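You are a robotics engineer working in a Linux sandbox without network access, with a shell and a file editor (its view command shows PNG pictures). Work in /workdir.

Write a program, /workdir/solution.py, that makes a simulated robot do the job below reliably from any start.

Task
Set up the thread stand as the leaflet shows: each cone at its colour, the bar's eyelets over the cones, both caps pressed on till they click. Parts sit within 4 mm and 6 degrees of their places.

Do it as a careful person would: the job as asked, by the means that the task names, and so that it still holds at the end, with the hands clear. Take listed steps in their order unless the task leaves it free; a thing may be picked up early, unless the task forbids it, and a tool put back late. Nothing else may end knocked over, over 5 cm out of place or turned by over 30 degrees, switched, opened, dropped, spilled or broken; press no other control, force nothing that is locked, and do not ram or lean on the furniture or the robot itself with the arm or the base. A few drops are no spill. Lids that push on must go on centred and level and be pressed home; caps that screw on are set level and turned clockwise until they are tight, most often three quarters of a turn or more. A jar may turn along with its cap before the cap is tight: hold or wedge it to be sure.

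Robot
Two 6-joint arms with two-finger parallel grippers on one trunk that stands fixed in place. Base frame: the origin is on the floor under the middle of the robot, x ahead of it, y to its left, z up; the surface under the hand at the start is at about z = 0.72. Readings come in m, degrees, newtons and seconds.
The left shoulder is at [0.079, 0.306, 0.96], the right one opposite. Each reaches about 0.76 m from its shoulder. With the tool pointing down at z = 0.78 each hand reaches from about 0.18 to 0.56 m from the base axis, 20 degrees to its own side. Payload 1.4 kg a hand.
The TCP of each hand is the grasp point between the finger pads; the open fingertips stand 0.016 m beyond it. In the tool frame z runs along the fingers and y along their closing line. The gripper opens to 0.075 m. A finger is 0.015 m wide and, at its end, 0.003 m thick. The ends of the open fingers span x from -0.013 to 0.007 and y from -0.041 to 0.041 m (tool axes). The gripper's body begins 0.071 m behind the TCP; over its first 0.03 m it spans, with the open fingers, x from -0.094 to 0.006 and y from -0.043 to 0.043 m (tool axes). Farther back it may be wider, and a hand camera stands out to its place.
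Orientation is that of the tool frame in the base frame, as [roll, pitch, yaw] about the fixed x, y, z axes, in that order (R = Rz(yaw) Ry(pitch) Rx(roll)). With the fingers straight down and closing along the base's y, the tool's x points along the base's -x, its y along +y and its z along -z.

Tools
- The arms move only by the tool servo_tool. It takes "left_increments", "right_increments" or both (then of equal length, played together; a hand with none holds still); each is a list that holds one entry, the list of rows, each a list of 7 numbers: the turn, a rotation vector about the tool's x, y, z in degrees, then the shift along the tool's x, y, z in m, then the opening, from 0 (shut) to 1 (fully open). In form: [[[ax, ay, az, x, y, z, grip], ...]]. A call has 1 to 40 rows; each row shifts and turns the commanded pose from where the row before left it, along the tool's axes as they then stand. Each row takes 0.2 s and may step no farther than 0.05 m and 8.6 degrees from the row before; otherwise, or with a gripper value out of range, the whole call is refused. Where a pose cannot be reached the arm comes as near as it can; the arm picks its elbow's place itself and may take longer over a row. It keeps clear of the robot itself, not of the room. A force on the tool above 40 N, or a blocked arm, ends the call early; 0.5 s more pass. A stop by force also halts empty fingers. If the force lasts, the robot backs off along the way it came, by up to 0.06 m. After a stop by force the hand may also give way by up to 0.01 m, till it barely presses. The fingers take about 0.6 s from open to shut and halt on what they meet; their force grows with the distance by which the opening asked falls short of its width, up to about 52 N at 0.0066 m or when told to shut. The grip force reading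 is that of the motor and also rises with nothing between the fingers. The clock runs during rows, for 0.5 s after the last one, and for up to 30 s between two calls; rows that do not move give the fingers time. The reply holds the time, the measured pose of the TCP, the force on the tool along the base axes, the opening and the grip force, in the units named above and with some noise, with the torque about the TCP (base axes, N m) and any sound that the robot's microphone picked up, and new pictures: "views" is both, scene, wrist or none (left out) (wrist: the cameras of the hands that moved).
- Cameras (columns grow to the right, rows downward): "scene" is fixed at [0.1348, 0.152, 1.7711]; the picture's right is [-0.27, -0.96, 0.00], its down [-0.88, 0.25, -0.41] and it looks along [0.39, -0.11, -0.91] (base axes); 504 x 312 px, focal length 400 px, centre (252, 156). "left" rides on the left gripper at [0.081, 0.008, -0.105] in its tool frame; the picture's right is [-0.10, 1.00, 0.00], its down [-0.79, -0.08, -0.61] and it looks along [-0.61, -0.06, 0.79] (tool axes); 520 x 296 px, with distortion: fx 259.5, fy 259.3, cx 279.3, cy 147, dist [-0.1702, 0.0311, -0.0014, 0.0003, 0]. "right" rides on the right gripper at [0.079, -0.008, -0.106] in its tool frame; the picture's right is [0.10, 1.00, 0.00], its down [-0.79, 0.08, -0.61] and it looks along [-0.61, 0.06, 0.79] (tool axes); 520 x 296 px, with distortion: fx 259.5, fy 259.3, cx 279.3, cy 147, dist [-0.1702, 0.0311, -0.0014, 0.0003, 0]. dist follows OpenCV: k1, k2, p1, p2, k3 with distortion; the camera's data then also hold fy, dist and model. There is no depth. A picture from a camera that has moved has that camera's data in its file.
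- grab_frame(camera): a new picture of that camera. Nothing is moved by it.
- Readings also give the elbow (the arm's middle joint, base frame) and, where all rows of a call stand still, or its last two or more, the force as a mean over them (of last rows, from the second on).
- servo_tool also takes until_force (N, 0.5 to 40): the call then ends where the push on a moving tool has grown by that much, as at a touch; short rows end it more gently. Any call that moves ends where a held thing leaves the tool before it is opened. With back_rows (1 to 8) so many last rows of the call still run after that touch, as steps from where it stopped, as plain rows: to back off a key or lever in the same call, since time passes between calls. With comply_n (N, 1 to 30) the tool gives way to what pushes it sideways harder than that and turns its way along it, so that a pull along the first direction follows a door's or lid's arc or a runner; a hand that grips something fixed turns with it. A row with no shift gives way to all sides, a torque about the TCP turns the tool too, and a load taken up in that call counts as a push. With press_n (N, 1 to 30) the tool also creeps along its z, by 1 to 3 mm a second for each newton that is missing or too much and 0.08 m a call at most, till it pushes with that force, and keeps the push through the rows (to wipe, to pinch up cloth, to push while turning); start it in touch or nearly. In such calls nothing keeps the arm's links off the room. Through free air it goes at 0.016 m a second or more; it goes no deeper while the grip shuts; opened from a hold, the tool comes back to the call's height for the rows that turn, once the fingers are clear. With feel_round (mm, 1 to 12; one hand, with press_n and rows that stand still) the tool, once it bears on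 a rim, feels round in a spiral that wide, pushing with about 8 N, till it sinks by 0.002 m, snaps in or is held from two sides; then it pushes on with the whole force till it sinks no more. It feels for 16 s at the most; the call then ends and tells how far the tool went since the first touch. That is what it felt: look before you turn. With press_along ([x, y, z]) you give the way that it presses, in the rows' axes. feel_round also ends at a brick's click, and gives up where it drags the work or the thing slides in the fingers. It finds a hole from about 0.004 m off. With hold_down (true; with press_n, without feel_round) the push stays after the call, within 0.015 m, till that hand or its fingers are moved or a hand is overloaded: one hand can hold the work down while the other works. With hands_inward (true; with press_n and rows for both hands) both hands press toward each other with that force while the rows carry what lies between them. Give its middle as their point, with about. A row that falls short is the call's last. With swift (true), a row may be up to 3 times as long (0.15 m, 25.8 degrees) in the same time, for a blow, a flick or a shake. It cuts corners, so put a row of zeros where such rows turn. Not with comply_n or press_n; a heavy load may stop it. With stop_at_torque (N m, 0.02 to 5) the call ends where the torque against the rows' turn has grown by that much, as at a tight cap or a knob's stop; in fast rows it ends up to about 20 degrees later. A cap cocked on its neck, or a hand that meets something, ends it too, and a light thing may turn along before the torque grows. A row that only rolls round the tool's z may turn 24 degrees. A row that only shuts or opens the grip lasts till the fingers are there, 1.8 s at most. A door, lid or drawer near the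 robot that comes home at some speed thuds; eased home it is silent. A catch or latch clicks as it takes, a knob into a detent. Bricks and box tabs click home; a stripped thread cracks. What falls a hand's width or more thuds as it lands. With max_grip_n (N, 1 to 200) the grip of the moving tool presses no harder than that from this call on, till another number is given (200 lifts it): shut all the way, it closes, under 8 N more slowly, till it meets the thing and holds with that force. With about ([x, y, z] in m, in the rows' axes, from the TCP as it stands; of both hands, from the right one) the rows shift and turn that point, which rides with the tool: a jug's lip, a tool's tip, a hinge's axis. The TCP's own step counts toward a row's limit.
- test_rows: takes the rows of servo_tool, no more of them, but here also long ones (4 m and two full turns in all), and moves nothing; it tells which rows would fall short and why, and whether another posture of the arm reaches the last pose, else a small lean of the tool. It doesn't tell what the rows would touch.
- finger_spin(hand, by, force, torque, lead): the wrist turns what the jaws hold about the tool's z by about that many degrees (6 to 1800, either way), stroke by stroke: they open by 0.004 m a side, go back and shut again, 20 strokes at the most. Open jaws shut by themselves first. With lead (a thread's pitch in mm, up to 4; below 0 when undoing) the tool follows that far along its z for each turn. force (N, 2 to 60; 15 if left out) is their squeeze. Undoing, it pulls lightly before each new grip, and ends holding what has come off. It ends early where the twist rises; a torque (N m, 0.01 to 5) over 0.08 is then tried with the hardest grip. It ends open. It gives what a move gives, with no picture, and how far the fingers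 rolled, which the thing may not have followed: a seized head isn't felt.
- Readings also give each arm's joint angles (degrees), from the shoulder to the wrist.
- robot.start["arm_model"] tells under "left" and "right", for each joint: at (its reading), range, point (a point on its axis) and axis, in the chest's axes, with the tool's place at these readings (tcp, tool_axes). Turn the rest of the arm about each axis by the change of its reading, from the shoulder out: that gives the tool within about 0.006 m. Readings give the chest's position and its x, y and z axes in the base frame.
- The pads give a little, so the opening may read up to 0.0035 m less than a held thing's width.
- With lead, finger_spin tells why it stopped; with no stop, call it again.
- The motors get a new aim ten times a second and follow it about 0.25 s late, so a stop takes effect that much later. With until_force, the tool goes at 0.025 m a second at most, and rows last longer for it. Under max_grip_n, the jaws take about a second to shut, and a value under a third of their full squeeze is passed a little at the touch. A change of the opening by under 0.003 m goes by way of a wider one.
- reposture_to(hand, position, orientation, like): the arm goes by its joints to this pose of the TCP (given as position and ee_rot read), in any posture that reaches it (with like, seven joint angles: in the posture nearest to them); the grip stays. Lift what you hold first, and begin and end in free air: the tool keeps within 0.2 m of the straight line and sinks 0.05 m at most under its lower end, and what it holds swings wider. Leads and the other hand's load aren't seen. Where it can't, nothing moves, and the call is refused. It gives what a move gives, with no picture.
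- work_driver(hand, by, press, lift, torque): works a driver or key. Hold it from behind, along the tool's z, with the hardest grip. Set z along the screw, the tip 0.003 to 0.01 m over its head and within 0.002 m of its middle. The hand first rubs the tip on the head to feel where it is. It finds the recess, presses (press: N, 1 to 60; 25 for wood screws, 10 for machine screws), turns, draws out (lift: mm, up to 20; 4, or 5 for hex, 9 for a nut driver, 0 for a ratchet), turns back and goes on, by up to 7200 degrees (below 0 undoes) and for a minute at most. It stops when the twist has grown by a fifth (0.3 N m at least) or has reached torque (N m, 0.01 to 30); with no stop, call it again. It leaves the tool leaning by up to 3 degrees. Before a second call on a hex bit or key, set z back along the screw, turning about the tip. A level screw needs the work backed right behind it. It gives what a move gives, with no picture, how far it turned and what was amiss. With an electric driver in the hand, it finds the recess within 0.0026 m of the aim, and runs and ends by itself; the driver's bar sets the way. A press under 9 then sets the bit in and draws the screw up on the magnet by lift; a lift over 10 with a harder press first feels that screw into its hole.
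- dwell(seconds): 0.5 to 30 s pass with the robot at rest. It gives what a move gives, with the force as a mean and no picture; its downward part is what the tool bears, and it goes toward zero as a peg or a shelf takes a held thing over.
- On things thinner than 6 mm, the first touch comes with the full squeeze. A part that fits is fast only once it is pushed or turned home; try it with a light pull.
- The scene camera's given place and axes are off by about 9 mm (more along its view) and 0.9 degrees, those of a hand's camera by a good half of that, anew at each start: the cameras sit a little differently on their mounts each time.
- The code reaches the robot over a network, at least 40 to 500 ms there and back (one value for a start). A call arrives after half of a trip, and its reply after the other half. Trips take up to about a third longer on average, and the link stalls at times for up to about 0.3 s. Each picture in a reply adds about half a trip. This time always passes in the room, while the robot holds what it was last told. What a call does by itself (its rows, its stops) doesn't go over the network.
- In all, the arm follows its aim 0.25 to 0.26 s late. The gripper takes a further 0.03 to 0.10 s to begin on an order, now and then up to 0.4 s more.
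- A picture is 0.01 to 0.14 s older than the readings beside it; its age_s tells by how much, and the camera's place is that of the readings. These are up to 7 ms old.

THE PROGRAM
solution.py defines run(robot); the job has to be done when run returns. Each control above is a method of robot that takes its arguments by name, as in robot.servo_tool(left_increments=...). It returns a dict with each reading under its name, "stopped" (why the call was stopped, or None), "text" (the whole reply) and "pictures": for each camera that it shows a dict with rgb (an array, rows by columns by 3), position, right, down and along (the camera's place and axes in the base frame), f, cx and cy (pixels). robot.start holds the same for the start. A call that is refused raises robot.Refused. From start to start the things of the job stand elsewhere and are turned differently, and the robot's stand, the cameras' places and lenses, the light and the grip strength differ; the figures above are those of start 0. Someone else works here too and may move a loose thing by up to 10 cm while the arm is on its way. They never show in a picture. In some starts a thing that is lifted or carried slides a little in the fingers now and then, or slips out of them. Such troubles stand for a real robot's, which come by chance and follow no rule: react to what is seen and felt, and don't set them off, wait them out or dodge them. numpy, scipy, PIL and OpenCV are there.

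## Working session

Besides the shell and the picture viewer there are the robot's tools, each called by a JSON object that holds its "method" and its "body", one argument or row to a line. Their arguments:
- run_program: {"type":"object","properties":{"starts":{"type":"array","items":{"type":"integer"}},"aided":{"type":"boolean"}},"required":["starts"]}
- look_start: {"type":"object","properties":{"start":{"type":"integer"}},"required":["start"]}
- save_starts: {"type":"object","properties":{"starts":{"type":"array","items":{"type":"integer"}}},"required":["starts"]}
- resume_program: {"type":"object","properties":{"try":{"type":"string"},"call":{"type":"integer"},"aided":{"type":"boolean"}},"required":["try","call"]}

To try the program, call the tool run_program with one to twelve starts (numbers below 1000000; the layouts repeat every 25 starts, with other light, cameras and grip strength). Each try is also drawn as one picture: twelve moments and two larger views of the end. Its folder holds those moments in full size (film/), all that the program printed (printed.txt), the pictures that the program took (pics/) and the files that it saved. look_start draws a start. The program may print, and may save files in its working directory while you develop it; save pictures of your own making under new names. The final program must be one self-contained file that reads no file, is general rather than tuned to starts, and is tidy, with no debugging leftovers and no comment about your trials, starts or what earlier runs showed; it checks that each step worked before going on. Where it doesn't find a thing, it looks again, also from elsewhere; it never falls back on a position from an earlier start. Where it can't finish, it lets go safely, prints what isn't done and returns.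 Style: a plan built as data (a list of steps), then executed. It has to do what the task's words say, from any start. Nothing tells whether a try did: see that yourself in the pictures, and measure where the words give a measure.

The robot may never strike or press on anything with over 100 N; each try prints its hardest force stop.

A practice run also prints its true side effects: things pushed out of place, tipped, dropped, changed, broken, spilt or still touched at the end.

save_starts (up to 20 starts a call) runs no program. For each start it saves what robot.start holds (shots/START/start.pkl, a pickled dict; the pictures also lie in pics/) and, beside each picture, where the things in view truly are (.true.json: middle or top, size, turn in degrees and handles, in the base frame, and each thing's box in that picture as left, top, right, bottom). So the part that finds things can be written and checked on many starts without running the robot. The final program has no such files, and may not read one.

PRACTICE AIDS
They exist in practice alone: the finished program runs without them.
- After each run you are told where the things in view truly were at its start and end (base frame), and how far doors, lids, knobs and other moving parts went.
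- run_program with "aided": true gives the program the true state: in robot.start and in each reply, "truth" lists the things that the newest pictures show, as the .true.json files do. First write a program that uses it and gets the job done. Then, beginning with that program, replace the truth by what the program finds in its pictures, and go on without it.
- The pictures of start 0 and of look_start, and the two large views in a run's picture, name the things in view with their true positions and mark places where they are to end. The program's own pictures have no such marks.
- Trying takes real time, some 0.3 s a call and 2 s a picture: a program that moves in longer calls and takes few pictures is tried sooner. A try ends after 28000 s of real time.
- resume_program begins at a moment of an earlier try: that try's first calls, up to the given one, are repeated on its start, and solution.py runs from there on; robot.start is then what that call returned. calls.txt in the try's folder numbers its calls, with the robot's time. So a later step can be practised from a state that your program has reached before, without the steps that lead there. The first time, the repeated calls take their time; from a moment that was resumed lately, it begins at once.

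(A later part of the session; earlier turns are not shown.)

View /workdir/v/a.png

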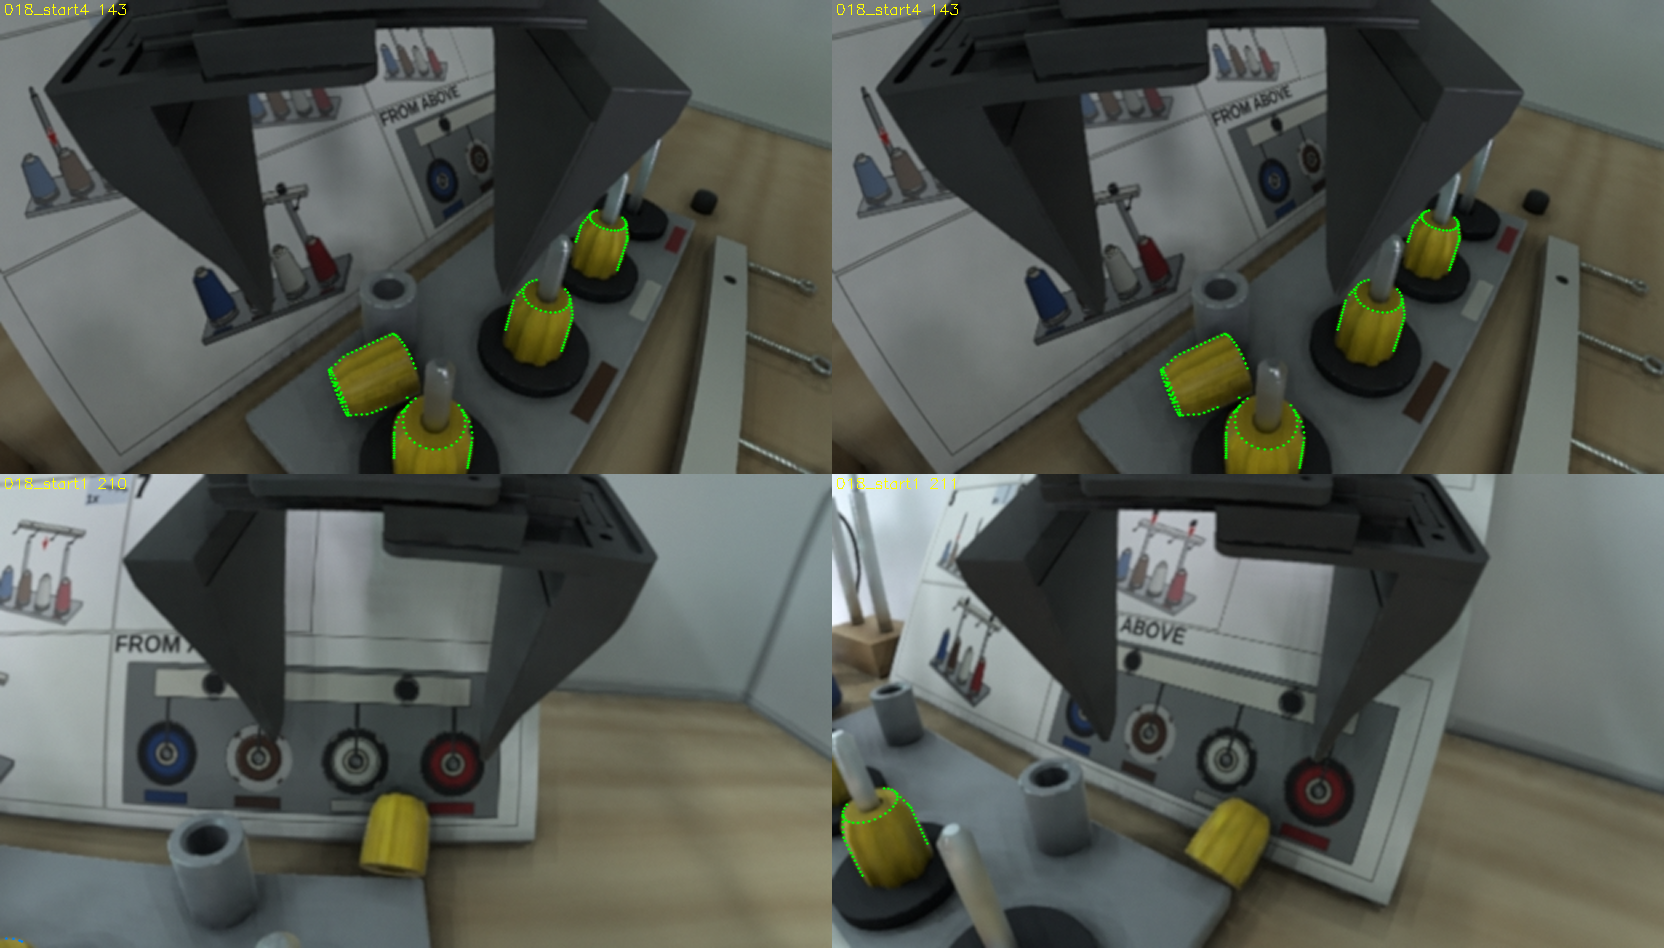

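```bash
cd /workdir && ls && wc -l src/*.py && cat build.py
```

```text
__pycache__
ba0.pkl
ba0.py
bases.pkl
build.py
cal1.py
cal2.py
cal3.py
ck.py
dev.py
e1.py
e2.py
e3.py
fing.pkl
fing.py
fr.py
harness.py
kin.py
lag.py
lag2.py
lag3.py
leaf0.py
lv.py
ov.py
pics
rl.py
runs
shfit.py
shots
sm.py
solution.py
src
src_v1
src_v2
src_v3
src_v4
src_v5
start0
sub.py
syn.py
syn2.py
t1.py
t10.py
t11.py
t12.py
t13.py
t14.py
t15.py
t16.py
t17.py
t18.py
t19.py
t2.py
t20.py
t21.py
t22.py
t23.py
t24.py
t25.py
t26.py
t27.py
t28.py
t29.py
t3.py
t30.py
t31.py
t32.py
t33.py
t34.py
t4.py
t5.py
t6.py
t7.py
t8.py
t9.py
tab.py
up.py
v
vis.py
x1.py
x2.py
x3.py
   169 src/a_geom.py
   330 src/b_shapes.py
   172 src/c_see.py
   226 src/d_belief.py
   378 src/e_scene.py
   180 src/f_move.py
   188 src/g_plan.py
   513 src/h_job.py
  2156 total
# build.py [final] | [RUN CALL] [extra.py]
import glob,sys
s=''.join(open(f).read() for f in sorted(glob.glob('/workdir/src/[a-y]_*.py')))
a=sys.argv[1:]; extra=''.join(open(x).read() for x in a if x.endswith('.py')); a=[x for x in a if not x.endswith('.py')]
if a!=['final']: s+=open('/workdir/harness.py').read()+'RESUME=%r\n'%((a[0],int(a[1])) if a else None,)+extra
open('/workdir/solution.py','w').write(s); compile(s,'s','exec')
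```

```bash
cd /workdir && cat src/a_geom.py src/b_shapes.py
```

```text
"""Sets up the thread stand with two arms, by eye and by touch.

One Kalman filter holds the places of all things and the errors of both arms; it is fed by
fitting the outlines of the things to the hand cameras' pictures. The plan is a list of steps,
each of which brings one part to its seat and looks whether it sits there.
"""
import contextlib
import functools
import itertools
from collections import namedtuple

import cv2
import numpy as np
from scipy.spatial.transform import Rotation

MM = 1e-3
DEG = np.pi / 180
TABLE = 0.72
X, Y, Z = 0, 1, 2
UP = np.array([0.0, 0.0, 1.0])
norm = np.linalg.norm


# ---------------------------------------------------------------- poses (4 x 4, also in stacks)

def shift(p):
    p = np.asarray(p, float)
    pose = np.tile(np.eye(4), p.shape[:-1] + (1, 1))
    pose[..., :3, 3] = p
    return pose


def turn(axis, angle):
    angle = np.asarray(angle, float)
    pose = np.tile(np.eye(4), angle.shape + (1, 1))
    i, j = (axis + 1) % 3, (axis + 2) % 3
    pose[..., i, i] = pose[..., j, j] = np.cos(angle)
    pose[..., j, i] = np.sin(angle)
    pose[..., i, j] = -np.sin(angle)
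    return pose


def from_twist(step):
    """The pose for a shift and a rotation vector."""
    step = np.asarray(step, float)
    pose = shift(step[..., :3])
    pose[..., :3, :3] = Rotation.from_rotvec(step[..., 3:]).as_matrix()
    return pose


def to_twist(pose):
    return np.r_[pose[:3, 3], Rotation.from_matrix(pose[:3, :3]).as_rotvec()]


def inverse(pose):
    out = pose.copy()
    out[..., :3, :3] = np.swapaxes(pose[..., :3, :3], -1, -2)
    out[..., :3, 3:] = -out[..., :3, :3] @ pose[..., :3, 3:]
    return out


def apply(pose, points):
    points = np.asarray(points, float)
    if points.ndim == 1:
        return pose[..., :3, :3] @ points + pose[..., :3, 3]
    return points @ np.swapaxes(pose[..., :3, :3], -1, -2) + pose[..., None, :3, 3]


def adjoint(pose):
    """Carries a small twist from the pose's own axes to those of its parent."""
    out = np.zeros((6, 6))
    out[:3, :3] = out[3:, 3:] = pose[:3, :3]
    out[:3, 3:] = np.cross(pose[:3, 3], pose[:3, :3].T).T
    return out


def spread(mm, degrees):
    """The covariance of a pose with these standard deviations along and about its axes."""
    return np.diag(np.r_[np.ones(3) * mm * MM, np.ones(3) * degrees * DEG] ** 2)


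def place_of(pose):
    return pose[..., :3, 3]


def heading(pose):
    return np.arctan2(pose[..., 1, 0], pose[..., 0, 0])


def bearing(vector):
    return np.arctan2(vector[..., 1], vector[..., 0])


def wrapped(angle):
    return (angle + np.pi) % (2 * np.pi) - np.pi


def lean(pose):
    return np.arccos(np.clip(pose[..., 2, 2], -1, 1))


def lies(pose):
    return np.abs(pose[..., 2, 2]) < 0.7


def raised(pose, height):
    return shift(np.multiply.outer(height, UP)) @ pose


def circle(middle, radius):
    angles = np.arange(8) * np.pi / 4
    return middle + radius * np.c_[np.cos(angles), np.sin(angles), 0 * angles]


def pointing(azimuth, tilt):
    """Fingers down, then leant by tilt toward the azimuth."""
    return turn(Z, azimuth) @ turn(Y, np.pi - np.asarray(tilt))


# ---------------------------------------------------------------- the arm's kinematics

AXES = (Z, Y, Y, Y, X, Z)
LINKS = shift([(0, 0, 0), (0.02, 0, 0), (0, 0, 0.264), (0, 0, 0.2522), (0, 0, 0.074), (0, 0, 0)])
FLANGE = shift((0.044, 0, 0.16635))
LIMITS = np.array([(-130, -80, 14, -68, -80, -112), (130, 110, 152, 96, 80, 112)]) * DEG


def forward(q):
    """The frames of the six joints and of the tool, from the arm's root."""
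    frames, pose = [], np.eye(4)
    for i, axis in enumerate(AXES):
        pose = pose @ LINKS[i] @ turn(axis, q[..., i])
        frames.append(pose)
    return np.stack(frames + [pose @ FLANGE], -3)


def backward(tool):
    """Joint angles for a tool pose given from the arm's root; a stretched elbow if too far."""
    wrist = place_of(tool @ inverse(FLANGE))
    yaw = bearing(wrist)
    rest = turn(Z, -yaw) @ tool
    pitch = np.arctan2(rest[..., 0, 2], rest[..., 2, 2])
    upper, fore, hand = LINKS[2:5, 2, 3]
    out = np.hypot(wrist[..., 0], wrist[..., 1]) - LINKS[1, 0, 3] - hand * np.sin(pitch)
    up = wrist[..., 2] - hand * np.cos(pitch)
    elbow = np.arccos(np.clip((out ** 2 + up ** 2 - upper ** 2 - fore ** 2) / (2 * upper * fore), -1, 1))
    shoulder = np.arctan2(out, up) - np.arctan2(fore * np.sin(elbow), upper + fore * np.cos(elbow))
    return np.stack([yaw, shoulder, elbow, wrapped(pitch - shoulder - elbow),
                     -np.arcsin(np.clip(rest[..., 1, 2], -1, 1)),
                     np.arctan2(rest[..., 1, 0], rest[..., 1, 1])], -1)


def jacobian(frames):
    """The tool's twist, in its own axes, for each joint's turn."""
    local = inverse(frames[6]) @ frames[:6]
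    axes = local[np.arange(6), :3, AXES]
    return np.r_[np.cross(place_of(local), axes).T, axes.T]


def weight_torques(frames):
    """About what each joint bears of the arm's own weight, in N m."""
    p = place_of(frames)
    middles = np.stack([(p[..., 1, :] + p[..., 2, :]) / 2, (p[..., 2, :] + p[..., 3, :]) / 2,
                        p[..., 4, :], apply(frames[..., 6, :, :], (-0.03, 0, -0.1))], -2)
    weights = 9.81 * np.array([1.3, 1.0, 0.6, 0.7]) * (np.array([1, 2, 3, 5]) >= np.arange(6)[:, None])
    levers = weights @ middles - weights.sum(1)[:, None] * p[..., :6, :]
    axes = np.stack([frames[..., i, :3, axis] for i, axis in enumerate(AXES)], -2)
    return (np.cross(UP, levers) * axes).sum(-1)


# ---------------------------------------------------------------- shapes (built in mm, kept in m)

class Shape:
    """A solid made of boxes and turned bodies, with the edges that a camera sees of it, running anticlockwise."""

    def __init__(self):
        self.points, self.tangents, self.faces, self.sharp = [], [], [], []
        self.boxes, self.frusta, self.flanks = [], [], []
        self.probes = []

    def edge(self, points, tangents, faces=np.zeros((2, 3)), sharp=True):
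        """Edge points between two faces; one that isn't sharp shows only on the silhouette."""
        count = len(points)
        self.points += list(np.asarray(points) * MM)
        self.tangents += list(np.broadcast_to(tangents, (count, 3)))
        self.faces += list(np.broadcast_to(faces, (count, 2, 3)))
        self.sharp += [sharp] * count

    def line(self, a, b, count, **looks):
        a, b = np.array(a, float), np.array(b, float)
        self.edge(a + np.outer((np.arange(count) + 0.5) / count, b - a), (b - a) / norm(b - a), **looks)

    def rectangle(self, x0, x1, y0, y1, z, counts):
        corners = [(x0, y0, z), (x1, y0, z), (x1, y1, z), (x0, y1, z)]
        for i in range(4):
            self.line(corners[i - 1], corners[i], counts[(i + 1) % 2])

    def box(self, low, high):
        self.boxes.append((np.array(low) * MM, np.array(high) * MM))

    def ring(self, middle, radius, count, slopes=((0, 0), (0, 0)), sharp=True):
        angle = (np.arange(count) + 0.5) * 2 * np.pi / count
        out = np.c_[np.cos(angle), np.sin(angle), 0 * angle]
        faces = np.stack([out * dz - UP * dr for dr, dz in slopes], 1)
        self.edge(np.array(middle) + radius * out, np.cross(UP, out), faces, sharp)

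    def rod(self, a, b, radius_a, radius_b, count=0):
        """A frustum, with so many points on each of its two flanks."""
        frustum = np.r_[a, b, radius_a, radius_b] * MM
        self.frusta.append(frustum)
        self.flanks += [np.r_[frustum, (i + 0.5) / count] for i in range(count)]

    def lathe(self, x, y, profile, pitch, sharp=(), bare=()):
        """An upright turned body; its profile runs upward, and its points lie pitch apart."""
        steps = np.diff(np.r_[[(0, profile[0][1])], profile, [(0, profile[-1][1])]], axis=0)
        for i, (radius, z) in enumerate(profile):
            if i not in bare:
                self.ring((x, y, z), radius, max(6, round(2 * np.pi * radius / pitch)), steps[i:i + 2], i in sharp)
        for (r0, z0), (r1, z1) in zip(profile, profile[1:]):
            if z1 > z0:
                self.rod((x, y, z0), (x, y, z1), r0, r1, round((z1 - z0) / pitch))

    def paint(self, colour, points):
        """Points that show this colour from any side."""
        self.probes.append((colour, np.array(points) * MM))

    def done(self):
        self.points, self.tangents = np.reshape(self.points, (-1, 3)), np.reshape(self.tangents, (-1, 3))
        self.faces, self.sharp = np.reshape(self.faces, (-1, 2, 3)), np.array(self.sharp, bool)
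        self.frusta, self.flanks = np.reshape(self.frusta, (-1, 8)), np.reshape(self.flanks, (-1, 9))
        self.boxes = np.reshape(self.boxes, (-1, 2, 3))
        self.skin = np.concatenate([self.points] + [self.grazing(np.array(eye))[0]
                                                    for eye in ((9.0, 0.1, 1), (0.1, 9.0, 1))])
        self.hull = np.r_[np.zeros((1, 3)), self.skin[::max(1, len(self.skin) // 70)]]
        corners = np.r_[self.skin, self.boxes.reshape(-1, 3), self.frusta[:, :6].reshape(-1, 3)]
        self.low, self.high = corners.min(0), corners.max(0)
        self.middle = (self.low + self.high) / 2
        self.size = norm(corners - self.middle, axis=1).max()
        return self

    def grazing(self, eye):
        """Where the sight lines from eye touch the flanks of the turned bodies."""
        a, b, ra, rb, share = np.split(self.flanks, [3, 6, 7, 8], 1)
        length = norm(b - a, axis=1, keepdims=True)
        axis = (b - a) / length
        height = ((eye - a) * axis).sum(1, keepdims=True)
        toward = eye - a - height * axis
        distance = norm(toward, axis=1, keepdims=True) + 1e-9
        cosine = (ra + (rb - ra) * height / length) / distance
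        ok = np.tile(np.abs(cosine[:, 0]) < 0.95, 2)
        side = np.sqrt(np.maximum(1 - cosine ** 2, 0)) * np.cross(axis, toward)
        out = np.stack([cosine * toward + side, cosine * toward - side]) / distance
        along = b - a + (rb - ra) * out
        return (a + ra * out + share * along).reshape(-1, 3)[ok], (along / length * [[[1]], [[-1]]]).reshape(-1, 3)[ok]

    def edges(self, eye):
        """The edge points that are seen from eye, and their tangents."""
        facing = np.einsum('nfk,nk->nf', self.faces, eye - self.points) >= 0
        shown = (facing.sum(1) == 1) | (facing.all(1) & self.sharp)
        points, tangents = self.grazing(eye)
        points, tangents = np.r_[self.points[shown], points], np.r_[self.tangents[shown], tangents]
        free = ~self.hides(eye, points, -0.3 * MM)
        return points[free], tangents[free]

    def cylindrical(self, points):
        """For each frustum: the points' heights along it and offsets from its axis, and its length."""
        a, b = self.frusta[:, None, :3], self.frusta[:, None, 3:6]
        length = norm(b - a, axis=2)
        axis = (b - a) / length[..., None]
        height = ((points - a) * axis).sum(2)
        return height, points - a - height[..., None] * axis, length

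    def hides(self, eye, points, margin):
        """Which of the points lie behind the solid, grown by margin."""
        hidden = np.zeros(len(points), bool)
        sight = eye - points + 1e-12
        for low, high in self.boxes:
            a, b = (low - margin - points) / sight, (high + margin - points) / sight
            hidden |= np.minimum(a, b).max(1, initial=0) < np.maximum(a, b).min(1, initial=1)
        height, offset, length = self.cylindrical(points)
        eye_height, eye_offset, _ = self.cylindrical(eye[None])
        climb, drift = eye_height - height + 1e-12, eye_offset - offset
        a, b = (-margin - height) / climb, (length + margin - height) / climb
        first, last = np.maximum(np.minimum(a, b), 0), np.minimum(np.maximum(a, b), 1)
        taper = (self.frusta[:, 7:8] - self.frusta[:, 6:7]) / length
        radius, growth = self.frusta[:, 6:7] + margin + taper * height, taper * climb
        square = (drift ** 2).sum(2) - growth ** 2
        linear = (offset * drift).sum(2) - radius * growth
        constant = (offset ** 2).sum(2) - radius ** 2
        nearest = np.clip(-linear / np.maximum(square, 1e-12), first, last)
        least = np.min([(square * t + 2 * linear) * t + constant for t in (first, last, nearest)], 0)
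        return hidden | ((first < last) & (least < 0)).any(0)

    def distance(self, points):
        """How far the points lie outside the solid."""
        height, offset, length = self.cylindrical(points)
        radius = self.frusta[:, 6:7] + (self.frusta[:, 7:8] - self.frusta[:, 6:7]) * np.clip(height / length, 0, 1)
        radial, axial = norm(offset, axis=2) - radius, np.abs(height - length / 2) - length / 2
        gaps = [np.stack([radial, axial, radial * 0 - 1], -1)]
        gaps += [np.maximum(low - points, points - high)[None] for low, high in self.boxes]
        gaps = np.concatenate(gaps)
        return (norm(np.maximum(gaps, 0), axis=2) + np.minimum(gaps.max(2), 0)).min(0)


SPINDLES = (112.5, 37.5, -37.5, -112.5)
SOCKETS = (75.0, -75.0)
SOCKET_X, LABEL_X = 55.7, -34.8
PLATE, PAD, SOCKET_TOP, SPINDLE_TOP = 14.0, 8.0, 46.8, 81.6
SHOULDER, MAST_TOP, BAR = 164.6, 185.6, 11.8
THREADS = ('blue', 'brown', 'white', 'red')


def base_shape():
    shape = Shape()
    shape.box((-42.2, -149.7, 0), (71, 149.7, PLATE - 0.6))
    shape.rectangle(-42.2, 71, -149.7, 149.7, PLATE - 0.6, (20, 50))
    for y in SPINDLES:
        shape.rectangle(LABEL_X - 4.4, LABEL_X + 4.4, y - 17.9, y + 17.9, PLATE + 0.1, (3, 10))
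        shape.lathe(0, y, [(4, PLATE), (4, 78.3), (1.7, SPINDLE_TOP)], 5, bare=(0, 1))
    for y in SOCKETS:
        shape.lathe(SOCKET_X, y, [(12.4, PLATE), (12.4, SOCKET_TOP)], 4, sharp=(1,))
        shape.ring((SOCKET_X, y, SOCKET_TOP), 6.85, 14)
    shape.paint('plate', [(x, y, PLATE) for x in (-30, -10, 20) for y in (-140, -75, 0, 75, 140)])
    shape.paint('vivid', [(LABEL_X, y + dy, PLATE) for y in SPINDLES for dy in (-10, 0, 10)])
    return shape.done()


def pad_shape():
    shape = Shape()
    shape.lathe(0, 0, [(25.8, 0.1), (25.8, 7.4)], 2.5)
    shape.ring((0, 0, 7.4), 5.6, 10)
    shape.paint('black', [(17 * np.cos(a), 17 * np.sin(a), 4) for a in np.arange(8) * np.pi / 4])
    return shape.done()


def holder_shape():
    shape = Shape()
    shape.lathe(0, 0, [(13.45, 0), (12.8, 21.6), (9.8, 29.9)], 2, sharp=(2,))
    shape.ring((0, 0, 29.9), 4.3, 12)
    shape.paint('yellow', [(x, y, 12) for x in (-5, 5) for y in (-5, 5)] + [(0, 0, 6), (0, 0, 18)])
    return shape.done()


def cone_shape(colour):
    shape = Shape()
    shape.lathe(0, 0, [(18.3, 0), (25.4, 10.8), (18, 80.6), (14.7, 84.4), (9.6, 84.4), (8.95, 93.8)], 3.5, sharp=(4, 5))
    shape.ring((0, 0, 93.8), 5.8, 14)
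    shape.paint(colour, [(x, y, z) for x in (-8, 8) for y in (-8, 8) for z in (16, 36, 56)])
    return shape.done()


MAST = np.array([(6.85, 0), (6.85, SHOULDER), (3.4, SHOULDER), (3.4, 183), (1.4, MAST_TOP)])
RACK_SEATS = [(0, 36, 4), (0, -36, 4)]


def rack_shape(masts):
    """The wooden block that the masts stand in."""
    shape = Shape()
    shape.box((-30, -65, 0), (30, 65, 36))
    shape.rectangle(-30, 30, -65, 65, 36, (8, 24))
    for a in (-1, 1):
        shape.line((30 * a, -65 * a, 0), (30 * a, 65 * a, 0), 24, faces=[(a, 0, 0), -UP], sharp=False)
        for b in (-1, 1):
            shape.line((30 * a, 65 * b, 0), (30 * a, 65 * b, 36), 7, faces=[(a, 0, 0), (0, b, 0)])
    shape.paint('wood', [(x, y, 22) for x in (-14, 14) for y in (-50, -15, 15, 50)])
    for x, y, z in RACK_SEATS[:masts]:
        shape.lathe(x, y, MAST + (0, z), 4, bare=(2, 3))
    return shape.done()


def mast_shape():
    shape = Shape()
    shape.lathe(0, 0, MAST, 3, bare=(2, 3))
    shape.paint('steel', [(0, 0, z) for z in range(60, 161, 20)])
    return shape.done()


def bar_shape():
    shape = Shape()
    shape.box((-11, -125, 0), (11, 125, 11.6))
    shape.rectangle(-11, 11, -125, 125, 11.6, (5, 40))
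    for a in (-1, 1):
        shape.line((11 * a, -125 * a, 0), (11 * a, 125 * a, 0), 30, faces=[(a, 0, 0), -UP], sharp=False)
    for y in SOCKETS:
        shape.ring((0, y, 11.6), 4.05, 14)
    for y in SPINDLES:
        shape.rod((-12, y, 6.2), (-48, y, 6.2), 1.1, 1.1, 7)
        shape.lathe(-56, y, [(5.9, 5.85), (5.9, 6.55)], 4)
    shape.paint('white', [(0, y, 8) for y in (-118, -95, -50, -25, 0, 25, 50, 95, 118)])
    return shape.done()


def cap_shape():
    shape = Shape()
    shape.lathe(0, 0, [(9.6, 0), (9.7, 11), (8.6, 14.3), (5.5, 16)], 1.6)
    shape.paint('black', [(x, y, 8) for x in (-3, 3) for y in (-3, 3)])
    return shape.done()


def leaflet_shape():
    """The leaning card, and the space under it that no hand gets into."""
    shape = Shape()
    shape.box((0, -211, -8), (305, 211, 0))
    shape.box((0, -150, -260), (305, 150, 0))
    for y in (-210, 210):
        shape.line((15, y, 0), (285, y, 0), 34)
    return shape.done()


def boxes_shape(*boxes):
    shape = Shape()
    for low, high in boxes:
        shape.box(low, high)
    return shape.done()


def resting(shape, pitch):
    """The shape's pose on a level surface, pitched by so many degrees, with its middle over the origin."""
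    pose = turn(Y, pitch * DEG) @ shift(-shape.middle[2] * UP)
    return raised(pose, -apply(pose, shape.skin)[:, 2].min())


CONES = tuple(colour + ' cone' for colour in THREADS)
RACKS = ('rack', 'rack with one mast', 'rack with two masts')
OBLONG = ('bar', *RACKS)
SHAPES = {
    'base': base_shape(), 'pad': pad_shape(), 'holder': holder_shape(), 'mast': mast_shape(),
    'bar': bar_shape(), 'cap': cap_shape(),
    **{cone: cone_shape(colour) for cone, colour in zip(CONES, THREADS)},
    **{rack: rack_shape(masts) for masts, rack in enumerate(RACKS)},
    'leaflet': leaflet_shape(),
    'walls': boxes_shape(((-600, -700, -100), (400, -502, 600)), ((288, -700, -100), (400, 700, 600)),
                         ((-250, 490, -100), (400, 700, 350))),
}
PITCHES = {'holder': (0, 91.7, 180), 'mast': (0, 90), 'cap': (0, 90, 180), **dict.fromkeys(CONES, (0, 96))}
STANCES = {kind: [resting(shape, pitch) for pitch in PITCHES.get(kind, (0,))]
           for kind, shape in SHAPES.items() if len(shape.skin)}
LEAFLET_PLACES = shift([(0.089, y * MM, 0) for y in range(-50, 51)]) @ turn(Y, -60 * DEG)
TABLE_TOP = np.array([(-0.195, -0.502), (0.288, 0.41)])

# Brightness and hues against the table's: the middle and the half width.
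COLOURS = {
    'plate': ((0.05, -0.15, -0.32), (0.3, 0.05, 0.08)),
    'black': ((-1.15, -0.15, -0.32), (0.35, 0.08, 0.12)),
    'yellow': ((-0.4, 0.06, 1.15), (0.5, 0.12, 0.5)),
    'blue': ((-0.5, -0.46, -0.9), (0.45, 0.16, 0.28)),
    'brown': ((-0.85, 0.16, 0.04), (0.4, 0.11, 0.17)),
    'white': ((0.2, -0.11, -0.24), (0.4, 0.05, 0.09)),
    'red': ((-0.7, 0.95, 0.15), (0.45, 0.35, 0.2)),
    'wood': ((-0.08, 0.08, 0.11), (0.42, 0.07, 0.1)),
    'steel': ((0.0, -0.06, -0.17), (0.4, 0.09, 0.18)),
}

# One finger's corners in the tool frame, y counted from its pad.
FINGER = np.array([(-54.9, 2.7, -40.7), (-17.85, 0.15, 0.75), (-4.5, 0.1, 15.7), (6.2, 0, 15.6),
                   (6.75, 2.7, 15.9), (6.9, 7.45, -11.6), (7.15, 23.2, -49.8)])
FINGER_ROOT = np.array([(7.5, 24, -60), (0, 28, -75), (-90, 20, -75), (-90, 4, -70)])
PALM = np.array([(7, -50, -56), (7, 50, -56), (7, 70, -100), (7, -70, -100)])


def both_fingers(corners, opening):
    return [(corners + (0, opening / 2 / MM, 0)) * (1, side, 1) for side in (1, -1)]


def fingers_shape(opening):
    shape = Shape()
    for corners, way in zip(both_fingers(FINGER, opening), (1, -1)):
        for a, b, count in zip(corners, corners[1:], (10, 8, 4, 2, 10, 14)):
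            shape.line(*[a + 0.06 * (b - a), b - 0.06 * (b - a)][::way], count)
    return shape.done()


def beads(path, radius):
    return [(*p, radius) for a, b in zip(path, path[1:]) for p in np.linspace(a, b, int(norm(b - a) / 11) + 2)]


@functools.cache
def hand_balls(opening):
    """Balls (x, y, z, radius) that fill the gripper and its camera, in the tool frame."""
    balls = []
    for corners in both_fingers(np.r_[FINGER, FINGER_ROOT], opening):
        for path in ((2, 1, 0, 10), (3, 4, 5, 6, 7, 8), (2, 5), (1, 6), (3, 1)):
            balls += beads(corners[list(path)], 0)
    balls += beads(np.array([(-93, 42, -72), (5, 42, -72), (5, -42, -72), (-93, -42, -72)]), 1)
    balls += [(x, y, -85, 14) for x in (-80, -56, -32, -8) for y in (-32, 0, 32)]
    balls += [(-44, 0, -125, 38), (-44, 0, -166, 42), (80, 0, -106, 19), (50, 0, -112, 8), (20, 0, -118, 8)]
    return np.unique(np.round(balls, 1), axis=0) * MM


COARSE_HAND = np.array([(0, 0, -10, 42), (-40, 0, -70, 65), (-44, 0, -150, 50), (80, 0, -106, 25)]) * MM


@functools.cache
def hand_shape(opening):
    """The gripper as it hides things from the other hand's camera."""
    half = opening / 2 / MM
    return boxes_shape(((-18, -half - 8, -12), (7, half + 8, 16)), ((-55, -half - 20, -42), (7, half + 20, -12)),
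                       ((-94, -half - 28, -200), (7, half + 28, -42)), ((7, -20, -125), (98, 20, -88)))
```

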